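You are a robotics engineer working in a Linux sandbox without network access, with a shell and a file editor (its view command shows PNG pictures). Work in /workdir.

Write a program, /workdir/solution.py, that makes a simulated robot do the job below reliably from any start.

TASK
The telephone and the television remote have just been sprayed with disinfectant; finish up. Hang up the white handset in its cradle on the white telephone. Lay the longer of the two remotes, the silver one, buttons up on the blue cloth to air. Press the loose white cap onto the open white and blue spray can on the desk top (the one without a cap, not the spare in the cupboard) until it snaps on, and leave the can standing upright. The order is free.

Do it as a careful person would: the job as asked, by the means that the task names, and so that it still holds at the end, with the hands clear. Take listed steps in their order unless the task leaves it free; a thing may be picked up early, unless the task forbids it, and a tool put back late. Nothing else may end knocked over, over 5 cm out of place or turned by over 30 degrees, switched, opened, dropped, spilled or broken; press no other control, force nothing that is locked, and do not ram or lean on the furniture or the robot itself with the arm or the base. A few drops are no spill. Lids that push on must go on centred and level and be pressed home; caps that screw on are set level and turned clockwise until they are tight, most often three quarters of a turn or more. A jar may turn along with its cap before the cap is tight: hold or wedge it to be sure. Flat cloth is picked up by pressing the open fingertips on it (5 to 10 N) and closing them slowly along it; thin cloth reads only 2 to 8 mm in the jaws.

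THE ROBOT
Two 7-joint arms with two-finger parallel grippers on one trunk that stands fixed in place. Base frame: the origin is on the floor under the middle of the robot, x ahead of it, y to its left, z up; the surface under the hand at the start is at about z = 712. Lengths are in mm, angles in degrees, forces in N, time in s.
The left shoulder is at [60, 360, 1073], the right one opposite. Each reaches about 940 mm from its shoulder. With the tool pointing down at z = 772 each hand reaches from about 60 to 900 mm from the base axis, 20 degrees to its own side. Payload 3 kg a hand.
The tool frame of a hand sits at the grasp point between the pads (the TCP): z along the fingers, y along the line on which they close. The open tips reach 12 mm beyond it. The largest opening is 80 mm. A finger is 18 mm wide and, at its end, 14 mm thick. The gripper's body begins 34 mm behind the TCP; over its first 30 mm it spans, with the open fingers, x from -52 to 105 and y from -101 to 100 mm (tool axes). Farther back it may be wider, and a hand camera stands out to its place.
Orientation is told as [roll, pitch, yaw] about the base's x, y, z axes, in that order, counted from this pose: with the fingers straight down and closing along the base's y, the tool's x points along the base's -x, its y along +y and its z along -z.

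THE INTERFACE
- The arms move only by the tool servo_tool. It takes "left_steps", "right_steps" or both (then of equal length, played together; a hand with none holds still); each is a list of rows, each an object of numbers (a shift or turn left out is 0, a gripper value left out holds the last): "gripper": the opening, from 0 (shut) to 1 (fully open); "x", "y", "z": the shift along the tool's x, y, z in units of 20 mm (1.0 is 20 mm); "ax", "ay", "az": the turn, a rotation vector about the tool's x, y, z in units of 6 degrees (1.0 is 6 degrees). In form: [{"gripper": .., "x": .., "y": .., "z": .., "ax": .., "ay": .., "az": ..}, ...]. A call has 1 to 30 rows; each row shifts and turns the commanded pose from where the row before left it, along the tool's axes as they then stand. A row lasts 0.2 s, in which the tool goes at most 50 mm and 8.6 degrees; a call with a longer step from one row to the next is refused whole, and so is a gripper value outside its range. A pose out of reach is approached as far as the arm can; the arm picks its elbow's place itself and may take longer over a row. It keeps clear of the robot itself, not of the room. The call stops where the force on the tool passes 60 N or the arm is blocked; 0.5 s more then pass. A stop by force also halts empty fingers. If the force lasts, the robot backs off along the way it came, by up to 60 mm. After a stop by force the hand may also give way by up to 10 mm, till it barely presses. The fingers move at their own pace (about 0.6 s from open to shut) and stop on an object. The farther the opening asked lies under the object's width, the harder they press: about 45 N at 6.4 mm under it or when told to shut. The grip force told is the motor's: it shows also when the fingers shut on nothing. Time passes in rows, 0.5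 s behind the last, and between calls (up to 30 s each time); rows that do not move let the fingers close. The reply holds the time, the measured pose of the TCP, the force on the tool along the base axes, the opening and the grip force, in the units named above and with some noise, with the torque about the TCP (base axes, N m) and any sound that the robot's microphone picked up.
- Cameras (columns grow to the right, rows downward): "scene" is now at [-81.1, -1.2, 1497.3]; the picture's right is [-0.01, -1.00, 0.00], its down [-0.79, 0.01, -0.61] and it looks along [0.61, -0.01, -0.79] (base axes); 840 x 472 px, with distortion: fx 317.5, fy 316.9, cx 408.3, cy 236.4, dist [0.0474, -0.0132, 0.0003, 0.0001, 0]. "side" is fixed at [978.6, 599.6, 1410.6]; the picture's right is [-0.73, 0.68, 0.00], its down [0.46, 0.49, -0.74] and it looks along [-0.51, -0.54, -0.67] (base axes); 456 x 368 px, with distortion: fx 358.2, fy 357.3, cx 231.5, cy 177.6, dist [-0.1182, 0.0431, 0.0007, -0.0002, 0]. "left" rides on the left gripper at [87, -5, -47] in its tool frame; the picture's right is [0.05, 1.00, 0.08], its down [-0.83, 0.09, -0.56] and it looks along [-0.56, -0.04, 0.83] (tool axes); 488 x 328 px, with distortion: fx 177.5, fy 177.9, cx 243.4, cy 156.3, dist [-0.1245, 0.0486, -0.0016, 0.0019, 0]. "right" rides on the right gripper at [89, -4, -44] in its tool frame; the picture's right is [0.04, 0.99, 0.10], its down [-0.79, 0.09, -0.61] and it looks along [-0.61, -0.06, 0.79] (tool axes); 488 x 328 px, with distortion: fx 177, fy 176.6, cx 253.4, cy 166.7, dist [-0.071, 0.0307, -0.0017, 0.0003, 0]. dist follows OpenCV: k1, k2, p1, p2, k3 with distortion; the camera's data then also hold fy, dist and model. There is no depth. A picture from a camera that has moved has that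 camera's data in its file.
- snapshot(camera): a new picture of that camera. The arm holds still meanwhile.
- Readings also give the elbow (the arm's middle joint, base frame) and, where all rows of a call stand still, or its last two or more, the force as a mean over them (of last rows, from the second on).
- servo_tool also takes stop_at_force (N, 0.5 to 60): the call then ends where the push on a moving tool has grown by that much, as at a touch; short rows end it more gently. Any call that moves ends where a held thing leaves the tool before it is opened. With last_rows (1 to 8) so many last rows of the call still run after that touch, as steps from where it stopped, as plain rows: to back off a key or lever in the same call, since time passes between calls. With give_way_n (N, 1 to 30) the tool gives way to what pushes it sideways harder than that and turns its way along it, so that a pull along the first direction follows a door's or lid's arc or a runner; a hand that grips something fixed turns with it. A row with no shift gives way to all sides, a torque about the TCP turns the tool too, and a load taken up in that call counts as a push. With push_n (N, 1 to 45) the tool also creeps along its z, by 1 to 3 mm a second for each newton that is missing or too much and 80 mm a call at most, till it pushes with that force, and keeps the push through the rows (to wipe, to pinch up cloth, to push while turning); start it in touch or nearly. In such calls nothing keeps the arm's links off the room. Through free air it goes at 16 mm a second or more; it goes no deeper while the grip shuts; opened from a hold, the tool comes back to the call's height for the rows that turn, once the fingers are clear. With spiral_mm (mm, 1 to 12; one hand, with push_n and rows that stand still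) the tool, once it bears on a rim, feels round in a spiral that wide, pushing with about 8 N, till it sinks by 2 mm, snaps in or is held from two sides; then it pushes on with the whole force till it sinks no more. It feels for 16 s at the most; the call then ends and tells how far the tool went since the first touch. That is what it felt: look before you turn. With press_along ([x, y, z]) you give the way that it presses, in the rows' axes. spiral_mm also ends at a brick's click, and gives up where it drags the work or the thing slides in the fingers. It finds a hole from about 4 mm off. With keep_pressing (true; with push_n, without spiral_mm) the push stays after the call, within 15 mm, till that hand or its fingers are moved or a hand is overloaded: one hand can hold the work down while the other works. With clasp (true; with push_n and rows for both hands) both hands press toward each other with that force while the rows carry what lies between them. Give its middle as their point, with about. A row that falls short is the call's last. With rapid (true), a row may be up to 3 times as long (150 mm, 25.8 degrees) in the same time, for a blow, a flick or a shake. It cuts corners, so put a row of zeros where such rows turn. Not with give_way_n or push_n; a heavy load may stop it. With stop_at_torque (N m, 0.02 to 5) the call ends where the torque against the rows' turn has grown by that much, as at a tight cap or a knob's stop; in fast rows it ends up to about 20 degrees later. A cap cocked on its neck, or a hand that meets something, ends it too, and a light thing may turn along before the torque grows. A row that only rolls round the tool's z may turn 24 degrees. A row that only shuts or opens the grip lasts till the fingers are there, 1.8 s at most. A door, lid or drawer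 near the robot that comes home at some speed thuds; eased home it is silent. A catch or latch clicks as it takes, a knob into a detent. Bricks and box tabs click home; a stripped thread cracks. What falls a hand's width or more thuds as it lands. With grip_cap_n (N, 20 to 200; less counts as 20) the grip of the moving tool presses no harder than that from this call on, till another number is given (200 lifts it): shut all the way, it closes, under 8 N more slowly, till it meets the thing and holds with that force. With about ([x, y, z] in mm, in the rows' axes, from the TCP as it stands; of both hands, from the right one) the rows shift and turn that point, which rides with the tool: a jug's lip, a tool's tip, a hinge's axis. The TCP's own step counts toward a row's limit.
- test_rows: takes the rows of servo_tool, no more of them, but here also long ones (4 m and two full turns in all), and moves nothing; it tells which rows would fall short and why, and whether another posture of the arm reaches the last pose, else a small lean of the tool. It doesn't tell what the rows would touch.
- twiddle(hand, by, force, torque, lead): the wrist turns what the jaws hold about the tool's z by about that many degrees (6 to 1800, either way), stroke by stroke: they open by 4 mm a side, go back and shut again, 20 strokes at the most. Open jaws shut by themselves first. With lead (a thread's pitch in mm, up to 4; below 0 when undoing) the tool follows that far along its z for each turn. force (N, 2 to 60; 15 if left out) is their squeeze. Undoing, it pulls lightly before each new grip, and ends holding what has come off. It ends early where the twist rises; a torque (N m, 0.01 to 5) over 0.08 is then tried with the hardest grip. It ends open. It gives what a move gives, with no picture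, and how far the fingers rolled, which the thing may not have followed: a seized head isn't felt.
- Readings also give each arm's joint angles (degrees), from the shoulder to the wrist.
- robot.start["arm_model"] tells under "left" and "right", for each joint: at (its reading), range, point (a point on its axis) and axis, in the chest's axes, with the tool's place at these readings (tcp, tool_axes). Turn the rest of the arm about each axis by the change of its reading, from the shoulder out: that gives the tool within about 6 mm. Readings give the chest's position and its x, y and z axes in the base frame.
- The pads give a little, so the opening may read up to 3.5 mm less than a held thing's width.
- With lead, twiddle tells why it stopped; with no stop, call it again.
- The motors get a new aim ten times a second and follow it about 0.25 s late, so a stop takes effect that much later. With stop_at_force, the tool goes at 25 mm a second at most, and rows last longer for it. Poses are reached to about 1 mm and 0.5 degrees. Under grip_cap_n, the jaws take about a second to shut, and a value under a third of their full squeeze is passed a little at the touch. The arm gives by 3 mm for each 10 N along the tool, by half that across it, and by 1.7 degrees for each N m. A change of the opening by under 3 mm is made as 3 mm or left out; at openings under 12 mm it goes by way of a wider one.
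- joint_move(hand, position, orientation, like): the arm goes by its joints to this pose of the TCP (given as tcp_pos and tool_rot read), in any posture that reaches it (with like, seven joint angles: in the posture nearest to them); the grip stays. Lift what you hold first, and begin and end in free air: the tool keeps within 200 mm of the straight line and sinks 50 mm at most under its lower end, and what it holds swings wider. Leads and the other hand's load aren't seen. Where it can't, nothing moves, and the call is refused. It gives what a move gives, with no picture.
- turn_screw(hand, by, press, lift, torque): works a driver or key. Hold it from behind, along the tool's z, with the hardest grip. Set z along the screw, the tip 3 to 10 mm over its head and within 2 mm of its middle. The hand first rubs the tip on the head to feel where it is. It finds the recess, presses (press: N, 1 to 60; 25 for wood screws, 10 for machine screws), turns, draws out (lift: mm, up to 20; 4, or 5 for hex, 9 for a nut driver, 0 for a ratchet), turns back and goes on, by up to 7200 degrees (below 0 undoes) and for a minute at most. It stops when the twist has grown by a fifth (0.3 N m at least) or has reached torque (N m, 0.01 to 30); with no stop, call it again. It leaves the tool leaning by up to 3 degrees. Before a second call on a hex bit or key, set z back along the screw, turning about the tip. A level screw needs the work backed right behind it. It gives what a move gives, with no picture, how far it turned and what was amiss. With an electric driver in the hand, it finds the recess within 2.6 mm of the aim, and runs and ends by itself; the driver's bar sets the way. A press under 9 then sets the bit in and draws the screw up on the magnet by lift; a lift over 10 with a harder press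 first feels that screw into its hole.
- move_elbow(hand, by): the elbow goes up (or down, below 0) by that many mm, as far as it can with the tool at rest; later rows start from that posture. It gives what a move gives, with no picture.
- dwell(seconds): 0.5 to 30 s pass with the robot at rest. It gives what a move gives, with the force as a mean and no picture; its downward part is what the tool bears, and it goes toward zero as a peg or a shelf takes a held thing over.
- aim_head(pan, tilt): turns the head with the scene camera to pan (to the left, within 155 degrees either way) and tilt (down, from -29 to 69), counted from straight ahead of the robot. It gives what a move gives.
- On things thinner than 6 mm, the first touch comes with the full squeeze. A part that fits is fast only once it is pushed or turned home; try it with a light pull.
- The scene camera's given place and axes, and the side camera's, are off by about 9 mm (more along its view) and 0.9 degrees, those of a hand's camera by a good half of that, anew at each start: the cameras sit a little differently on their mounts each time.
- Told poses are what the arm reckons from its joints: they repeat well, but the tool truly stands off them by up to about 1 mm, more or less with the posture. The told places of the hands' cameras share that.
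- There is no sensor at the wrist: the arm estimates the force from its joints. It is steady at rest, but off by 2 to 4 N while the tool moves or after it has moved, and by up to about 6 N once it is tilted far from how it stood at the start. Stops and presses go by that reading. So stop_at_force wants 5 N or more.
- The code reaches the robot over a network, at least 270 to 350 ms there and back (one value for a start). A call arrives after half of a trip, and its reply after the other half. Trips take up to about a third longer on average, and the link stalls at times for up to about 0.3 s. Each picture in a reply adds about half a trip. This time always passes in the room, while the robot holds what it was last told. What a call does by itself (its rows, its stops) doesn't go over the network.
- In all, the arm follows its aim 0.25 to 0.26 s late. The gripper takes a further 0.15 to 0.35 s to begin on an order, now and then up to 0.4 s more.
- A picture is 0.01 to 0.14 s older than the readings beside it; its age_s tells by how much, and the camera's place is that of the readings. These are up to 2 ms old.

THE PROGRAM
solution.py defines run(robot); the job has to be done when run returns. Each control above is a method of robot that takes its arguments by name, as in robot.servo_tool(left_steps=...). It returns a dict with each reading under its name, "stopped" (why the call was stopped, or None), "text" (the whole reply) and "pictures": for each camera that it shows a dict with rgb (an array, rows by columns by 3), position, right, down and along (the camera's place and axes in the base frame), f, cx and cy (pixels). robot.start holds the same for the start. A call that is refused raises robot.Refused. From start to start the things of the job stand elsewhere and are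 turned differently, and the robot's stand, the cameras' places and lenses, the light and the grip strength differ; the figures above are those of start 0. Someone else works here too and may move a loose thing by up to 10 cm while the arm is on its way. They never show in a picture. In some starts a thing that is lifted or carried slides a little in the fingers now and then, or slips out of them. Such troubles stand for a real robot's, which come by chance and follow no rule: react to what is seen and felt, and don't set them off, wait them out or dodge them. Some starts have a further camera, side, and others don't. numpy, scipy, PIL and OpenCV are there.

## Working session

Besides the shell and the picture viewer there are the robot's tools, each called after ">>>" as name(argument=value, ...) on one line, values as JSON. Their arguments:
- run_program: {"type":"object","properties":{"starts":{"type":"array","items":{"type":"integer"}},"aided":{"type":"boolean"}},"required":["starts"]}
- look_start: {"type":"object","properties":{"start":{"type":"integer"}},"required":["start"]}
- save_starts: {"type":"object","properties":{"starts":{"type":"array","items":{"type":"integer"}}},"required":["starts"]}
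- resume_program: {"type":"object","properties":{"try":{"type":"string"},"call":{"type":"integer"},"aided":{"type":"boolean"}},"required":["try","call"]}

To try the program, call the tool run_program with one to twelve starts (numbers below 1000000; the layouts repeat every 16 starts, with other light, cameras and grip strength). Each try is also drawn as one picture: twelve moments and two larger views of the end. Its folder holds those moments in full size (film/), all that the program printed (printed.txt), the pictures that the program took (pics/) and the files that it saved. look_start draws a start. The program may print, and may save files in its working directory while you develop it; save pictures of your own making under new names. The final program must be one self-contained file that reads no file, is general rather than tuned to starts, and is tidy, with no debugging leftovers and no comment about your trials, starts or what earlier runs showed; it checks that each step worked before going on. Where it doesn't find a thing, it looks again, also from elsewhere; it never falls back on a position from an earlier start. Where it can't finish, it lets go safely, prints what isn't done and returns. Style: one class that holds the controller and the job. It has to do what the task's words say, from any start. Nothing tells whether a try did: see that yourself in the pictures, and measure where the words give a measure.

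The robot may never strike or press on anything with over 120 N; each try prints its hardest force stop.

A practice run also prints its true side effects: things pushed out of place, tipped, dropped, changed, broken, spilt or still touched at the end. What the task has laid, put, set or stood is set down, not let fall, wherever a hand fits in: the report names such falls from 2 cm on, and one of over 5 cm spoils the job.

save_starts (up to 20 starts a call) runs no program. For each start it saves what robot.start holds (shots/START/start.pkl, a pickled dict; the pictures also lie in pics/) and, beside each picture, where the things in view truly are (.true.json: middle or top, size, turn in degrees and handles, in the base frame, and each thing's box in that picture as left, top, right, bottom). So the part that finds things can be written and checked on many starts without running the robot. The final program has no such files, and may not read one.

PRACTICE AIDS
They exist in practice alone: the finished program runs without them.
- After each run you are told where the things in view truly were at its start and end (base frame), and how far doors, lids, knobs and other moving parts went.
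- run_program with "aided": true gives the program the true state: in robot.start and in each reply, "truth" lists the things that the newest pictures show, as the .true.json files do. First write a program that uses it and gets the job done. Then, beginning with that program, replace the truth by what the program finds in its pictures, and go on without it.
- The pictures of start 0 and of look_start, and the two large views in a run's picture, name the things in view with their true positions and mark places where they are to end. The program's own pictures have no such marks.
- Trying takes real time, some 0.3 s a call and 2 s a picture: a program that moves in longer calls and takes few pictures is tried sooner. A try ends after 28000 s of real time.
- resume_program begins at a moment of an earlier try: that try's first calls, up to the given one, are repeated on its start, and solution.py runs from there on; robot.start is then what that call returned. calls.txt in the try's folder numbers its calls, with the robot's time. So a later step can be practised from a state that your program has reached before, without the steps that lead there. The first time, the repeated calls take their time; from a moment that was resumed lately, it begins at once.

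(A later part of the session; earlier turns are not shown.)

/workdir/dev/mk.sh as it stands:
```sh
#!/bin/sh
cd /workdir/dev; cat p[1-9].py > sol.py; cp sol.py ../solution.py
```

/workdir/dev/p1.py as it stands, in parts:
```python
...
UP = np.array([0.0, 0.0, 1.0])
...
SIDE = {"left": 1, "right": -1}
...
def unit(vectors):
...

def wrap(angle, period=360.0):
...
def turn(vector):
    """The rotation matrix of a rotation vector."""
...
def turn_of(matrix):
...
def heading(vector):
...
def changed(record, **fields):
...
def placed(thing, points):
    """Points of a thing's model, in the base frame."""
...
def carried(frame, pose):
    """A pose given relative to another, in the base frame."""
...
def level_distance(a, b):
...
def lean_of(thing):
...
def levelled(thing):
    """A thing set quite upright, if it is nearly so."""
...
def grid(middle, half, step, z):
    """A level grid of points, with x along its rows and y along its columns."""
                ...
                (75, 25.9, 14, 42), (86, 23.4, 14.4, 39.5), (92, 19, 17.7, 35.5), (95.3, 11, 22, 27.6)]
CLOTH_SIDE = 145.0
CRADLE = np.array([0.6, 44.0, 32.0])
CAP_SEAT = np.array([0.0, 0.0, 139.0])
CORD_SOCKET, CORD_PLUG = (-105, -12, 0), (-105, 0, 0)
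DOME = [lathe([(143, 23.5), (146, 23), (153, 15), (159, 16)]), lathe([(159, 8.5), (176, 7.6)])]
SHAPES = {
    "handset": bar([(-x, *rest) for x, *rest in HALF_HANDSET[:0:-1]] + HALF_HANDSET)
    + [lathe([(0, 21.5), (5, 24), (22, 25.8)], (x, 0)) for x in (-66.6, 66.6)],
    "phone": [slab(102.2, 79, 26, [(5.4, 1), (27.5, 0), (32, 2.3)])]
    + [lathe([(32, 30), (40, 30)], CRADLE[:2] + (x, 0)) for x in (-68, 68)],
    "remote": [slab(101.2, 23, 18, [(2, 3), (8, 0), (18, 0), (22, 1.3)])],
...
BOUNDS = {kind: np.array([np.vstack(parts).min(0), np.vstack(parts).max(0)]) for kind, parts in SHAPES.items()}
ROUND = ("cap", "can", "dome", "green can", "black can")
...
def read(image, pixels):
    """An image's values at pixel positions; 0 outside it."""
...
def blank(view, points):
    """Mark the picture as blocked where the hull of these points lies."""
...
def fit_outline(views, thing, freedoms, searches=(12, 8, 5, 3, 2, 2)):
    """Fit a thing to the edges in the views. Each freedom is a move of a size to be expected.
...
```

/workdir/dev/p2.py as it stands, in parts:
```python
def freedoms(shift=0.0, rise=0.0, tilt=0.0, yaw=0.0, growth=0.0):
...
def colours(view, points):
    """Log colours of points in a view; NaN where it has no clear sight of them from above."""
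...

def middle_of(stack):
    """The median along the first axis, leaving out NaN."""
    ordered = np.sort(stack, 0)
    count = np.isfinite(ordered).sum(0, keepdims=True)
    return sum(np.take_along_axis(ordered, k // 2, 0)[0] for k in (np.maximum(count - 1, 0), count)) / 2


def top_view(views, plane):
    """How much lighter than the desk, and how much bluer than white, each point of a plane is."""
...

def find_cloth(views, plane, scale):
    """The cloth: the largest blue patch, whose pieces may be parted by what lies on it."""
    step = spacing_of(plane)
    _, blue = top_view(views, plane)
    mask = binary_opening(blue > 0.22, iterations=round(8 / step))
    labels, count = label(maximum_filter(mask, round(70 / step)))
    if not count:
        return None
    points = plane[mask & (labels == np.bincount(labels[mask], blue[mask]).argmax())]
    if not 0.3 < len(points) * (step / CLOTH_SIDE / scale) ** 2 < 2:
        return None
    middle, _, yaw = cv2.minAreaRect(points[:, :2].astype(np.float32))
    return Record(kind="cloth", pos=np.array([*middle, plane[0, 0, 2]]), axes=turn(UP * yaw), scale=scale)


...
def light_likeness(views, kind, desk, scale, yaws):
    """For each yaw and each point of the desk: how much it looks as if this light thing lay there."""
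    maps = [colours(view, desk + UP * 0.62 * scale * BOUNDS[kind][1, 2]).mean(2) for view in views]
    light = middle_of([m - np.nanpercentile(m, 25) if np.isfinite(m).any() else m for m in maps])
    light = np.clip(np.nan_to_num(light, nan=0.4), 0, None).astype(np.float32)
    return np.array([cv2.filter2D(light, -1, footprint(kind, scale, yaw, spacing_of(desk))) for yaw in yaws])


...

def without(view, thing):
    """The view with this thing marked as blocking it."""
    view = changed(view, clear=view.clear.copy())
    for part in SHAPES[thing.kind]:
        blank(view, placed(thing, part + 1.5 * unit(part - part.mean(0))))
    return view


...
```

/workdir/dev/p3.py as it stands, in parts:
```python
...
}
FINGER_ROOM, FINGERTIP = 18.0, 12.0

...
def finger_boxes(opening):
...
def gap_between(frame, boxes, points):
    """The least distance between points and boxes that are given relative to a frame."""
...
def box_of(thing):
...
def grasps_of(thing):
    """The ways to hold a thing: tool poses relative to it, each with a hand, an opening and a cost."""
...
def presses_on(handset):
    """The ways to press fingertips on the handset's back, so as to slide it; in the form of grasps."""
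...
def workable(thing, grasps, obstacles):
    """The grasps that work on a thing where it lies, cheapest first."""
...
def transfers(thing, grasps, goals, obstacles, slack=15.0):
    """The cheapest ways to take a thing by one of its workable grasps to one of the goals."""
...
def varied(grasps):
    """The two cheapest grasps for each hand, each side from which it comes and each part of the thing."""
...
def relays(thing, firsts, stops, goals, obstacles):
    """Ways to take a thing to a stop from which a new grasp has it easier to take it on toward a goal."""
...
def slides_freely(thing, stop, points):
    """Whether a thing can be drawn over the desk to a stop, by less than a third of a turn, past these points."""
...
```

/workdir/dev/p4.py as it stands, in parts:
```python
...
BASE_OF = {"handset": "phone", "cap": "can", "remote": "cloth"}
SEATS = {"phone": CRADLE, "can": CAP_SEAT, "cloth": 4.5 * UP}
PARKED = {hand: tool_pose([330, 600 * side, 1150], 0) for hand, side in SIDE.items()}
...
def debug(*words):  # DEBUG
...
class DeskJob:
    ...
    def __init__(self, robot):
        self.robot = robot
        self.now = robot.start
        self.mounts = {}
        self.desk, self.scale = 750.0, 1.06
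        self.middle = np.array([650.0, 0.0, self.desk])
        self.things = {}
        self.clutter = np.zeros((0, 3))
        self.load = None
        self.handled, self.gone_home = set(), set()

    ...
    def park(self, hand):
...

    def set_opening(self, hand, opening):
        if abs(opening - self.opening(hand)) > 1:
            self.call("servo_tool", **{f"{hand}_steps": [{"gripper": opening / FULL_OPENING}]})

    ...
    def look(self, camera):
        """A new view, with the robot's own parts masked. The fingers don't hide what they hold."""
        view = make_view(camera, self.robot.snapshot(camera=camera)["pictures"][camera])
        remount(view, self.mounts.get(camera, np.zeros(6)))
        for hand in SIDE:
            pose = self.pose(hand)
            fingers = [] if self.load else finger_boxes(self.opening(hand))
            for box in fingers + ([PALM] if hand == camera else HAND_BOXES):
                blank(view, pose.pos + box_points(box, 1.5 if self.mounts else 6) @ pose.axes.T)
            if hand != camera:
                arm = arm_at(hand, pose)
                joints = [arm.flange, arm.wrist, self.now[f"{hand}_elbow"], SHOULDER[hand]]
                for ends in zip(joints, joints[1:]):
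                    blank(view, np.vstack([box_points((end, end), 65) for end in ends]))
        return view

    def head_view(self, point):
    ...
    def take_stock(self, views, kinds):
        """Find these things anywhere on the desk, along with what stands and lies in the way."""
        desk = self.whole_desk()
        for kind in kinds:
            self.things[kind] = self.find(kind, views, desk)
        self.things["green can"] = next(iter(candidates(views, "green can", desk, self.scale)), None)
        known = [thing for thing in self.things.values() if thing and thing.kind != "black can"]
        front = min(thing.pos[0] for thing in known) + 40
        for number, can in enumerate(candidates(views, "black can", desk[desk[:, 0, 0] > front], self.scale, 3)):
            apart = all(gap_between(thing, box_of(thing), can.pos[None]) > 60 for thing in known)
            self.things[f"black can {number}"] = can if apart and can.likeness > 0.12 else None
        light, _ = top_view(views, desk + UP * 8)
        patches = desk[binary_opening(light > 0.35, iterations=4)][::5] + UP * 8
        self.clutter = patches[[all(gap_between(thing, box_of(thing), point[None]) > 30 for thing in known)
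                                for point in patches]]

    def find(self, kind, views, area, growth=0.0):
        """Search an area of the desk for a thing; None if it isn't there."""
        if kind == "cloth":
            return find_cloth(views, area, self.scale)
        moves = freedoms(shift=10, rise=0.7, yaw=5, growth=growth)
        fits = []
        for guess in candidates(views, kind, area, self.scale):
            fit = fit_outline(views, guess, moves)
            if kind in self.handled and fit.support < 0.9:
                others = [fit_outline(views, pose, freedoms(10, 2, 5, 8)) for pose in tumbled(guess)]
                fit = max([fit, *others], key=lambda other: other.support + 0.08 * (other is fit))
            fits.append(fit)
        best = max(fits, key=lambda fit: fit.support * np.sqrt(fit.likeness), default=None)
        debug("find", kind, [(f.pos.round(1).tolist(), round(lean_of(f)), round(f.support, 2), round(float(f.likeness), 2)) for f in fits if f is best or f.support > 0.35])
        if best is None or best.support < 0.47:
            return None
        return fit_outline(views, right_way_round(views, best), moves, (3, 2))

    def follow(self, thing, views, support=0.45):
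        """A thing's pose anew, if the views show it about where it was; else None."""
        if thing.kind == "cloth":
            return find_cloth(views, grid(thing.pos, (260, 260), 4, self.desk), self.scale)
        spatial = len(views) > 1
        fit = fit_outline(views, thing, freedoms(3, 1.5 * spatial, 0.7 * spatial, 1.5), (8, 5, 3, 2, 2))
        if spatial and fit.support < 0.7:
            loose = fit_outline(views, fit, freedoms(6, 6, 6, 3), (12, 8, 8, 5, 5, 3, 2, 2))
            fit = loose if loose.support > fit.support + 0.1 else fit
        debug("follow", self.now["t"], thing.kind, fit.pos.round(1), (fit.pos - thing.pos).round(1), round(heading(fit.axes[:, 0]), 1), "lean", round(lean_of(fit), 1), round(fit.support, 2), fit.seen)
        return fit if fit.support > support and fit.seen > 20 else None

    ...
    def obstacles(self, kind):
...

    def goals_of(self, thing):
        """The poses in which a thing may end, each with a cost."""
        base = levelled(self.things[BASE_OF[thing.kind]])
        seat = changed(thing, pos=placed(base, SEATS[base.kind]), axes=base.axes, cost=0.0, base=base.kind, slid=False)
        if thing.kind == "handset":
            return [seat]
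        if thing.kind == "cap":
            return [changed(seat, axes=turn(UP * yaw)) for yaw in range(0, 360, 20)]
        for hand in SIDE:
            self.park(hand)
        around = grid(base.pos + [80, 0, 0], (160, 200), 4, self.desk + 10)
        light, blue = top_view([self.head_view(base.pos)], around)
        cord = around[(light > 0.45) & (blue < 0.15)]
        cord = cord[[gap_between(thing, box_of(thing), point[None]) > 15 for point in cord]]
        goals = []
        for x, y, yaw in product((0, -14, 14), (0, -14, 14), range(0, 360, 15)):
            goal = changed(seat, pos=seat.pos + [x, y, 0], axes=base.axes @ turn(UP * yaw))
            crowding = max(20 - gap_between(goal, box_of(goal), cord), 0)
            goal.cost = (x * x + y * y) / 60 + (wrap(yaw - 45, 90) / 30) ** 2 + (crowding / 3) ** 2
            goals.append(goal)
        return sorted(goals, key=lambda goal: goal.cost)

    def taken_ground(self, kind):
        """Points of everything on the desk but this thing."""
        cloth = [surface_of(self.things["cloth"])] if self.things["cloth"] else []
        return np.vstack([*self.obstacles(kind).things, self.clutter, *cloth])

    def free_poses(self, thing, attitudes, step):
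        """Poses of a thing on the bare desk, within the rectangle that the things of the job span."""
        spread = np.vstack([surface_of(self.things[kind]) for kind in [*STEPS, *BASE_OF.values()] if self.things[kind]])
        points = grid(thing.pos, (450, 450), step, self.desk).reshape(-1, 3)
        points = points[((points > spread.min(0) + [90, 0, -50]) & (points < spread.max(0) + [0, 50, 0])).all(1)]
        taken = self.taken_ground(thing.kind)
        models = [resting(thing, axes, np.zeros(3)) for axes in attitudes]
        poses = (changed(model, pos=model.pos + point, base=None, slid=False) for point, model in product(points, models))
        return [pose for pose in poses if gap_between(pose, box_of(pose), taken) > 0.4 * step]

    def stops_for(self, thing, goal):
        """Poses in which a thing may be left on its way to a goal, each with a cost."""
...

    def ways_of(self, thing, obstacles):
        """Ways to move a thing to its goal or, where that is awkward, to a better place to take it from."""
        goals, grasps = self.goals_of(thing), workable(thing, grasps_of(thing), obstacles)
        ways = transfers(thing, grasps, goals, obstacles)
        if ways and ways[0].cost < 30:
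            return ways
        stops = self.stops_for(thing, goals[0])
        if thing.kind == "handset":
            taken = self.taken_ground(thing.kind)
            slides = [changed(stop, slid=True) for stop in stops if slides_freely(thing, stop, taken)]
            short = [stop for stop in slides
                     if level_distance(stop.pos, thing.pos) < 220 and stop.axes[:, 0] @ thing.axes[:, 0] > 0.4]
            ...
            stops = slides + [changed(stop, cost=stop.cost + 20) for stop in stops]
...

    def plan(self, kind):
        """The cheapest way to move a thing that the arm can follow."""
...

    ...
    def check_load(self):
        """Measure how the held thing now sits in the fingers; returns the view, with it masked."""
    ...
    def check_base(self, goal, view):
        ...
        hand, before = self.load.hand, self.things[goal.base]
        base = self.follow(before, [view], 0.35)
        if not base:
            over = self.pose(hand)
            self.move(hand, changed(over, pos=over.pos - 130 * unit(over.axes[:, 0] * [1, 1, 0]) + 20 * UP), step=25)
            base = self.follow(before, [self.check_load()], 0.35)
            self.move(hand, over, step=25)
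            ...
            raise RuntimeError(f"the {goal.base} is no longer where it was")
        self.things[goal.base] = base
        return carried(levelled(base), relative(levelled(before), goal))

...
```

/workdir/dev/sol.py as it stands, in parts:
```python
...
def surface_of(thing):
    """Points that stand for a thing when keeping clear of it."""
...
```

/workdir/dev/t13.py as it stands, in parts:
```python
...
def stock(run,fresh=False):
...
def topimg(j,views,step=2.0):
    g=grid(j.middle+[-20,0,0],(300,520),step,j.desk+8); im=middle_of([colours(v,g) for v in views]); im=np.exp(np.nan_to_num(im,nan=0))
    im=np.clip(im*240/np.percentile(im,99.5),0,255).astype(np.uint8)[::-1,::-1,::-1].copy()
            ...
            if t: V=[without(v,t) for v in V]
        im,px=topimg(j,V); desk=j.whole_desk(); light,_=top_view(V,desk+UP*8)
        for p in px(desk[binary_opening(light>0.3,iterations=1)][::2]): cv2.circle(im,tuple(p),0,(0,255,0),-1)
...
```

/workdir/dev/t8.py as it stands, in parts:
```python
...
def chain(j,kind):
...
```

View /workdir/dev/v.png

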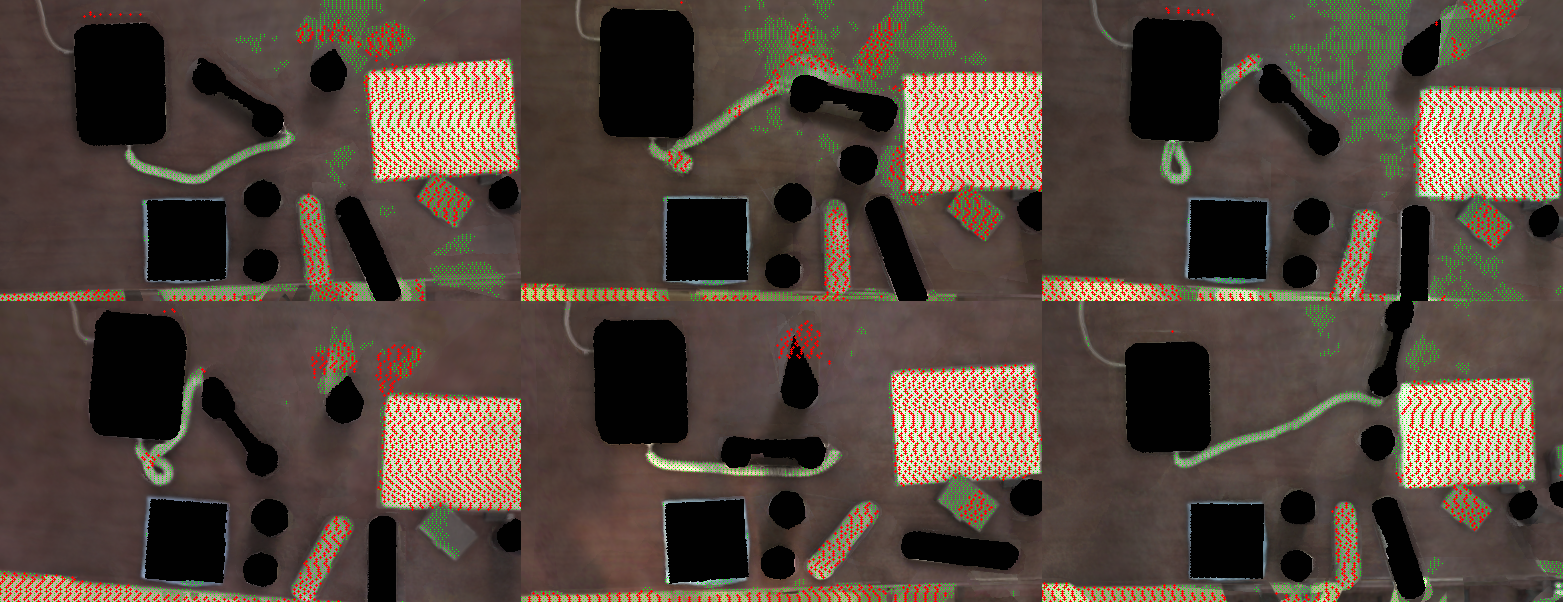

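```bash
cd /workdir/dev && python - <<'E'
s=open('p2.py').read()
old=s[s.index("def middle_of("):s.index("def find_cloth(")]
new='''def quantile(stack, share=0.5):
    """The value that this share of the stack lies under, along its first axis and leaving out NaN."""
    ordered = np.sort(stack, 0)
    rank = share * np.maximum(np.isfinite(ordered).sum(0, keepdims=True) - 1, 0)
    return sum(np.take_along_axis(ordered, k.astype(int), 0)[0] for k in (np.floor(rank), np.ceil(rank))) / 2


def light_map(views, plane, share=0.5):
    """How much lighter than the desk each point of a plane is; a small share leaves out gloss."""
    maps = [colours(view, plane).mean(2) for view in views]
    return quantile([m - np.nanpercentile(m, 25) if np.isfinite(m).any() else m for m in maps], share)


def blue_map(views, plane):
    """How much bluer than white each point of a plane is."""
    image = quantile([colours(view, plane) for view in views])
    light, blue = image.mean(2), image[..., 2] - image[..., 0]
    return blue - np.median(blue[light >= np.nanpercentile(light, 98.5)]) if np.isfinite(light).any() else blue


'''
s=s.replace(old,new)
s=s.replace("    _, blue = top_view(views, plane)\n","    blue = blue_map(views, plane)\n")
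s=s.replace('''    maps = [colours(view, desk + UP * 0.62 * scale * BOUNDS[kind][1, 2]).mean(2) for view in views]
    light = middle_of([m - np.nanpercentile(m, 25) if np.isfinite(m).any() else m for m in maps])
''','''    light = light_map(views, desk + UP * 0.62 * scale * BOUNDS[kind][1, 2])
''')
s=s.replace('''def without(view, thing):
    """The view with this thing marked as blocking it."""
    view = changed(view, clear=view.clear.copy())
    for part in SHAPES[thing.kind]:
        blank(view, placed(thing, part + 1.5 * unit(part - part.mean(0))))
    return view
''','''def without(view, *things):
    """The view with these things marked as blocking it."""
    view = changed(view, clear=view.clear.copy())
    for thing in things:
        parts = SHAPES[thing.kind]
        for part in [np.vstack(parts)] if thing.kind in ROUND else parts:
            blank(view, placed(thing, part + 1.5 * unit(part - part.mean(0))))
    return view
''')
open('p2.py','w').write(s)

s=open('p4.py').read()
old=s[s.index("        light, _ = top_view(views, desk + UP * 8)"):s.index("    def find(self")]
new='''        bare = [without(view, *filter(None, self.things.values())) for view in views]
        low = desk + UP * 10
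        self.clutter = low[::2, ::2][binary_opening(light_map(bare, low, 0.25) > 0.3, iterations=4)[::2, ::2]]

'''
s=s.replace(old,new)
old=s[s.index("        spatial = len(views) > 1"):s.index('        debug("follow"')]
new='''        spatial = len(views) > 1
        fit = fit_outline(views, thing, freedoms(2, 1.5 * spatial, 0.7 * spatial, 1.5), (4, 3, 2, 2))
        if fit.support < 0.7:
            loose = fit_outline(views, thing, freedoms(6, 6 * spatial, 6 * spatial, 3), (12, 8, 8, 5, 5, 3, 2, 2))
            fit = loose if loose.support > fit.support + 0.1 else fit
'''
s=s.replace(old,new)
old=s[s.index("    def goals_of("):s.index("    def taken_ground")]
new='''    def goals_of(self, thing):
        """The poses in which a thing may end, each with a cost."""
        cord = self.inspect_cloth() if thing.kind == "remote" else None
        base = levelled(self.things[BASE_OF[thing.kind]])
        seat = changed(thing, pos=placed(base, SEATS[base.kind]), axes=base.axes, cost=0.0, base=base.kind, slid=False)
        if thing.kind == "handset":
            return [seat]
        if thing.kind == "cap":
            return [changed(seat, axes=turn(UP * yaw)) for yaw in range(0, 360, 20)]
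        goals = []
        for x, y, yaw in product((0, -14, 14), (0, -14, 14), range(0, 360, 15)):
            goal = changed(seat, pos=seat.pos + [x, y, 0], axes=base.axes @ turn(UP * yaw))
            crowding = max(20 - gap_between(goal, box_of(goal), cord), 0)
            goal.cost = (x * x + y * y) / 60 + (wrap(yaw - 45, 90) / 30) ** 2 + (crowding / 3) ** 2
            goals.append(goal)
        return sorted(goals, key=lambda goal: goal.cost)

    def inspect_cloth(self):
        """Look where the cloth lies by now; returns points of the cord, if that lies on or near it."""
        self.park_both()
        view = without(self.head_view(self.things["cloth"].pos), self.things["remote"])
        cloth = self.follow(self.things["cloth"], [view])
        if not cloth:
            raise RuntimeError("the cloth is no longer where it was")
        self.things["cloth"] = cloth
        around = grid(cloth.pos + [80, 0, 0], (160, 200), 4, self.desk + 10)
        return around[(light_map([view], around) > 0.45) & (blue_map([view], around) < 0.15)]

'''
s=s.replace(old,new)
s=s.replace('''        for hand in SIDE:
            self.park(hand)
''','''        self.park_both()
''')
s=s.replace('''    def set_opening(self''','''    def park_both(self):
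        for hand in SIDE:
            self.park(hand)

    def set_opening(self''')
old=s[s.index("    def ways_of("):s.index("    def plan(")]
new='''    def doubt(self, pose, opening):
        """A cost for fingers that would come down on clutter, and for a grasp like one tried before."""
        cost = sum(2 * max(6 - gap_between(pose, [box], self.clutter), 0) for box in finger_boxes(opening))
        for off in (relative(earlier, pose) for earlier in self.tried):
            cost += 10 * np.exp(-off.pos @ off.pos / 400) * (1 + (np.linalg.norm(turn_of(off.axes)) < 15))
        return cost

    def grasps_now(self, thing, grasps, obstacles):
        rated = [changed(grasp, cost=grasp.cost + self.doubt(carried(thing, grasp), grasp.opening))
                 for grasp in workable(thing, grasps, obstacles)]
        return sorted(rated, key=lambda grasp: grasp.cost)

    def ways_of(self, thing, obstacles):
        """Ways to move a thing to its goal or, where that is awkward, to a better place to take it from."""
        goals, grasps = self.goals_of(thing), self.grasps_now(thing, grasps_of(thing), obstacles)
        ways = transfers(thing, grasps, goals, obstacles)
        if ways and ways[0].cost < 30:
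            return ways
        stops = self.stops_for(thing, goals[0])
        if thing.kind == "handset" and lean_of(thing) < 10:
            root = placed(self.things["phone"], np.linspace(CORD_SOCKET, CORD_SOCKET - [100, 0, 0], 5))
            taken = np.vstack([self.taken_ground(thing.kind), root])
            slides = [changed(stop, slid=True) for stop in stops if slides_freely(thing, stop, taken)]
            short = [stop for stop in slides
                     if level_distance(stop.pos, thing.pos) < 220 and stop.axes[:, 0] @ thing.axes[:, 0] > 0.4]
            ways += relays(thing, self.grasps_now(thing, presses_on(thing), obstacles), short, goals, obstacles)
            stops = slides + [changed(stop, cost=stop.cost + 20) for stop in stops]
        return ways + relays(thing, varied(grasps), stops, goals, obstacles)

'''
s=s.replace(old,new)
s=s.replace('''            if ok:
                return way
''','''            if ok:
                self.tried.append(start)
                return way
''')
s=s.replace('''        self.load = None
        self.handled''','''        self.load, self.tried = None, []
        self.handled''')
s=s.replace('''        base = self.follow(before, [view], 0.35)
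        if not base:''','''        mark, support = (changed(before, kind="dome"), 0.55) if goal.base == "can" else (before, 0.35)
        base = self.follow(mark, [view], support)
        if not base:''')
s=s.replace("base = self.follow(before, [self.check_load()], 0.35)","base = self.follow(mark, [self.check_load()], support)")
s=s.replace("        self.things[goal.base] = base\n        return carried","        self.things[goal.base] = changed(base, kind=goal.base)\n        return carried")
open('p4.py','w').write(s)
s=open('p1.py').read()
s=s.replace("CORD_SOCKET, CORD_PLUG = (-105, -12, 0), (-105, 0, 0)","CORD_SOCKET, CORD_PLUG = np.array([-105.0, -12.0, 0.0]), np.array([-105.0, 0.0, 0.0])")
open('p1.py','w').write(s)
s=open('p3.py').read()
s=s.replace("FINGER_ROOM, FINGERTIP = 18.0, 12.0","FINGER_ROOM, FINGERTIP = 15.0, 12.0")
open('p3.py','w').write(s)
s=open('t13.py').read()
s=s.replace("middle_of","quantile").replace("light,_=top_view(V,desk+UP*8)","light=light_map(V,desk+UP*10,0.25)")
open('t13.py','w').write(s)
E
sh mk.sh; python t13.py 015_start7 015_start8 015_start9 015_start12 015_start14 014_start3
cat > t14.py <<'E'
from t13 import *
from t8 import chain
for run in sys.argv[1:]:
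    j=stock(run); print('==',run,j.things['handset'].pos.round(),round(heading(j.things['handset'].axes[:,0])),len(j.clutter)); chain(j,'handset'); chain(j,'cap'); chain(j,'remote')
E
(python t14.py 015_start7 015_start8 015_start9 > /tmp/a.txt 2>&1 & python t14.py 015_start12 015_start14 014_start3 > /tmp/b.txt 2>&1; wait); cat /tmp/a.txt /tmp/b.txt
```

```text
== 015_start7 [744. -83. 782.] 55 1776
right slid cost 31 at [ 0.  0. 34.] 42 [55.  0.  0.] [15.  0.  0.] to [684. -23. 782.] 15 0 None 652 623
left  cost 2 at [ 0.  0. 34.] 42 [15.  0.  0.] [2. 0. 0.] to [769. 199. 817.] 2 0 phone 646 639
right  cost 11 at [ 0.  0. 28.] 59 [20.  0.  0.] [20.  0.  0.] to [ 795. -264.  936.] 0 0 can 337 661
right  cost 0 at [ 0.  0. 16.] 51 [25.  0.  0.] [45.  0.  0.] to [468.  22. 787.] 45 0 cloth 301 475
== 015_start8 [ 840. -149.  801.] -104 2175
right slid cost 126 at [-28.   0.  61.] None [166.  10.   0.] [206.  10.   0.] to [780.  31. 801.] -64 0 None 705 699
left  cost 38 at [-43.   0.  35.] 47 [-64.   0.   0.] [-1.  0.  0.] to [898. 290. 838.] -1 0 phone 671 710
right  cost 11 at [ 0.  0. 29.] 60 [20.  0.  0.] [20.  0.  0.] to [ 725. -180.  959.] 0 0 can 474 613
right  cost 0 at [ 0.  0. 17.] 53 [21.  0.  0.] [45.  0.  0.] to [581. 126. 806.] 45 0 cloth 413 626
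== 015_start9 [808. -55. 770.] -136 2317
right slid cost 63 at [30.  0. 33.] 42 [44.  0.  0.] [144.   0.   0.] to [748. -55. 770.] -36 0 None 695 683
left  cost 17 at [-16.   0.  33.] 41 [-216.   10.    0.] [-183.   10.    0.] to [869. 236. 804.] -3 0 phone 670 681
   8.0 s
right  cost 23 at [-1. -0. 28.] 58 [201.  36.   0.] [160.  36.   0.] to [ 919. -297.  921.] -40 0 can 369 676
right  cost 0 at [ 0.  0. 16.] 50 [-1.  0.  0.] [43.  0.  0.] to [558.  87. 775.] 43 0 cloth 378 586
== 015_start12 [840.  88. 777.] -142 2477
left  cost 123 at [42.  0. 34.] 46 [-142.   10.    0.] [-2. 10.  0.] to [660. 358. 777.] -2 0 None 702 593
left  cost 18 at [-31.   0.  34.] 43 [-182.   32.    0.] [-185.   32.    0.] to [944. 337. 812.] -5 0 phone 408 676
right  cost 21 at [-2.  4. 32.] 59 [116.  36.   0.] [180.  36.   0.] to [ 892. -121.  930.] 60 0 can 604 672
left  cost 0 at [ 0.  0. 16.] 51 [0. 0. 0.] [-49.   0.   0.] to [622. 197. 782.] -49 0 cloth 661 501
== 015_start14 [774.  61. 796.] 90 2342
left  cost 76 at [31.  0. 34.] 43 [90. 25.  0.] [50. 25.  0.] to [714. 451. 797.] 50 0 None 652 670
left  cost 10 at [-17.   0.  34.] 42 [-130.   18.    0.] [-179.   18.    0.] to [906. 370. 832.] 1 0 phone 521 683
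left  cost 33 at [-5.  2. 31.] 59 [-203.   48.    0.] [-200.   48.    0.] to [899.   8. 951.] 0 0 can 404 692
right  cost 3 at [ 0.  0. 17.] 51 [83. 10.  0.] [165.  10.   0.] to [602. 195. 802.] 165 0 cloth 445 674
== 014_start3 [ 770. -162.  710.] -14 1937
right slid cost 36 at [ 0.  0. 31.] 38 [-14.   0.   0.] [6. 0. 0.] to [620.  78. 711.] 6 0 None 661 635
left  cost 3 at [ 0.  0. 31.] 38 [6. 0. 0.] [1. 0. 0.] to [670. 325. 744.] 1 0 phone 553 531
   10.2 s
left  cost 12 at [ 0.  0. 26.] 54 [-2.  0.  0.] [20.  0.  0.] to [ 583. -135.  852.] 20 0 can 368 632
right  cost 0 at [ 0.  0. 15.] 47 [18.  0.  0.] [45.  0.  0.] to [388. 167. 715.] 45 0 cloth 307 550
```

View /workdir/dev/v.png

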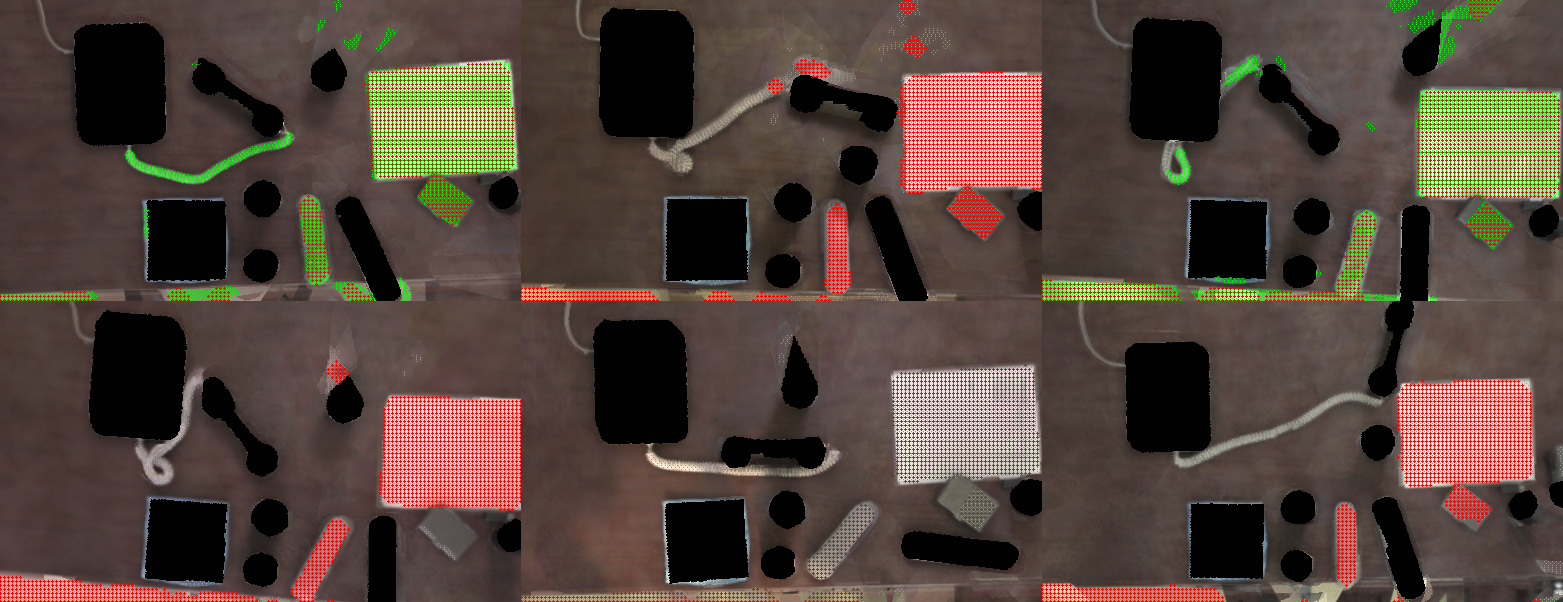

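```bash
cd /workdir/dev && python - <<'E'
s=open('p2.py').read()
s=s.replace("    blue = blue_map(views, plane)\n","    blue = blue_map(views, plane + CLOTH_TOP)\n")
open('p2.py','w').write(s)
s=open('p1.py').read()
s=s.replace("CLOTH_SIDE = 145.0\n","CLOTH_SIDE, CLOTH_TOP = 145.0, np.array([0.0, 0.0, 4.5])\n")
open('p1.py','w').write(s)
s=open('p4.py').read()
s=s.replace('"cloth": 4.5 * UP}','"cloth": CLOTH_TOP}')
old=s[s.index("    def taken_ground"):s.index("    def free_poses")]
new='''    def taken_ground(self, kind):
        """Points of everything on the desk but this thing and its cord."""
        thing, cloth = self.things[kind], self.things["cloth"]
        apart = np.linalg.norm(self.clutter - placed(thing, CORD_PLUG), axis=1) > (90 if kind == "handset" else 0)
        return np.vstack([*self.obstacles(kind).things, self.clutter[apart], *([surface_of(cloth)] if cloth else [])])

'''
s=s.replace(old,new)
open('p4.py','w').write(s)
E
sh mk.sh; python t14.py 015_start8
```

```text
== 015_start8 [ 840. -149.  801.] -104 2175
right slid cost 126 at [-28.   0.  61.] None [166.  10.   0.] [206.  10.   0.] to [780.  31. 801.] -64 0 None 705 699
left  cost 38 at [-43.   0.  35.] 47 [-64.   0.   0.] [-1.  0.  0.] to [898. 290. 838.] -1 0 phone 671 710
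right  cost 11 at [ 0.  0. 29.] 60 [20.  0.  0.] [20.  0.  0.] to [ 725. -180.  959.] 0 0 can 474 613
right  cost 0 at [ 0.  0. 17.] 53 [21.  0.  0.] [43.  0.  0.] to [576. 125. 806.] 43 0 cloth 413 622
```

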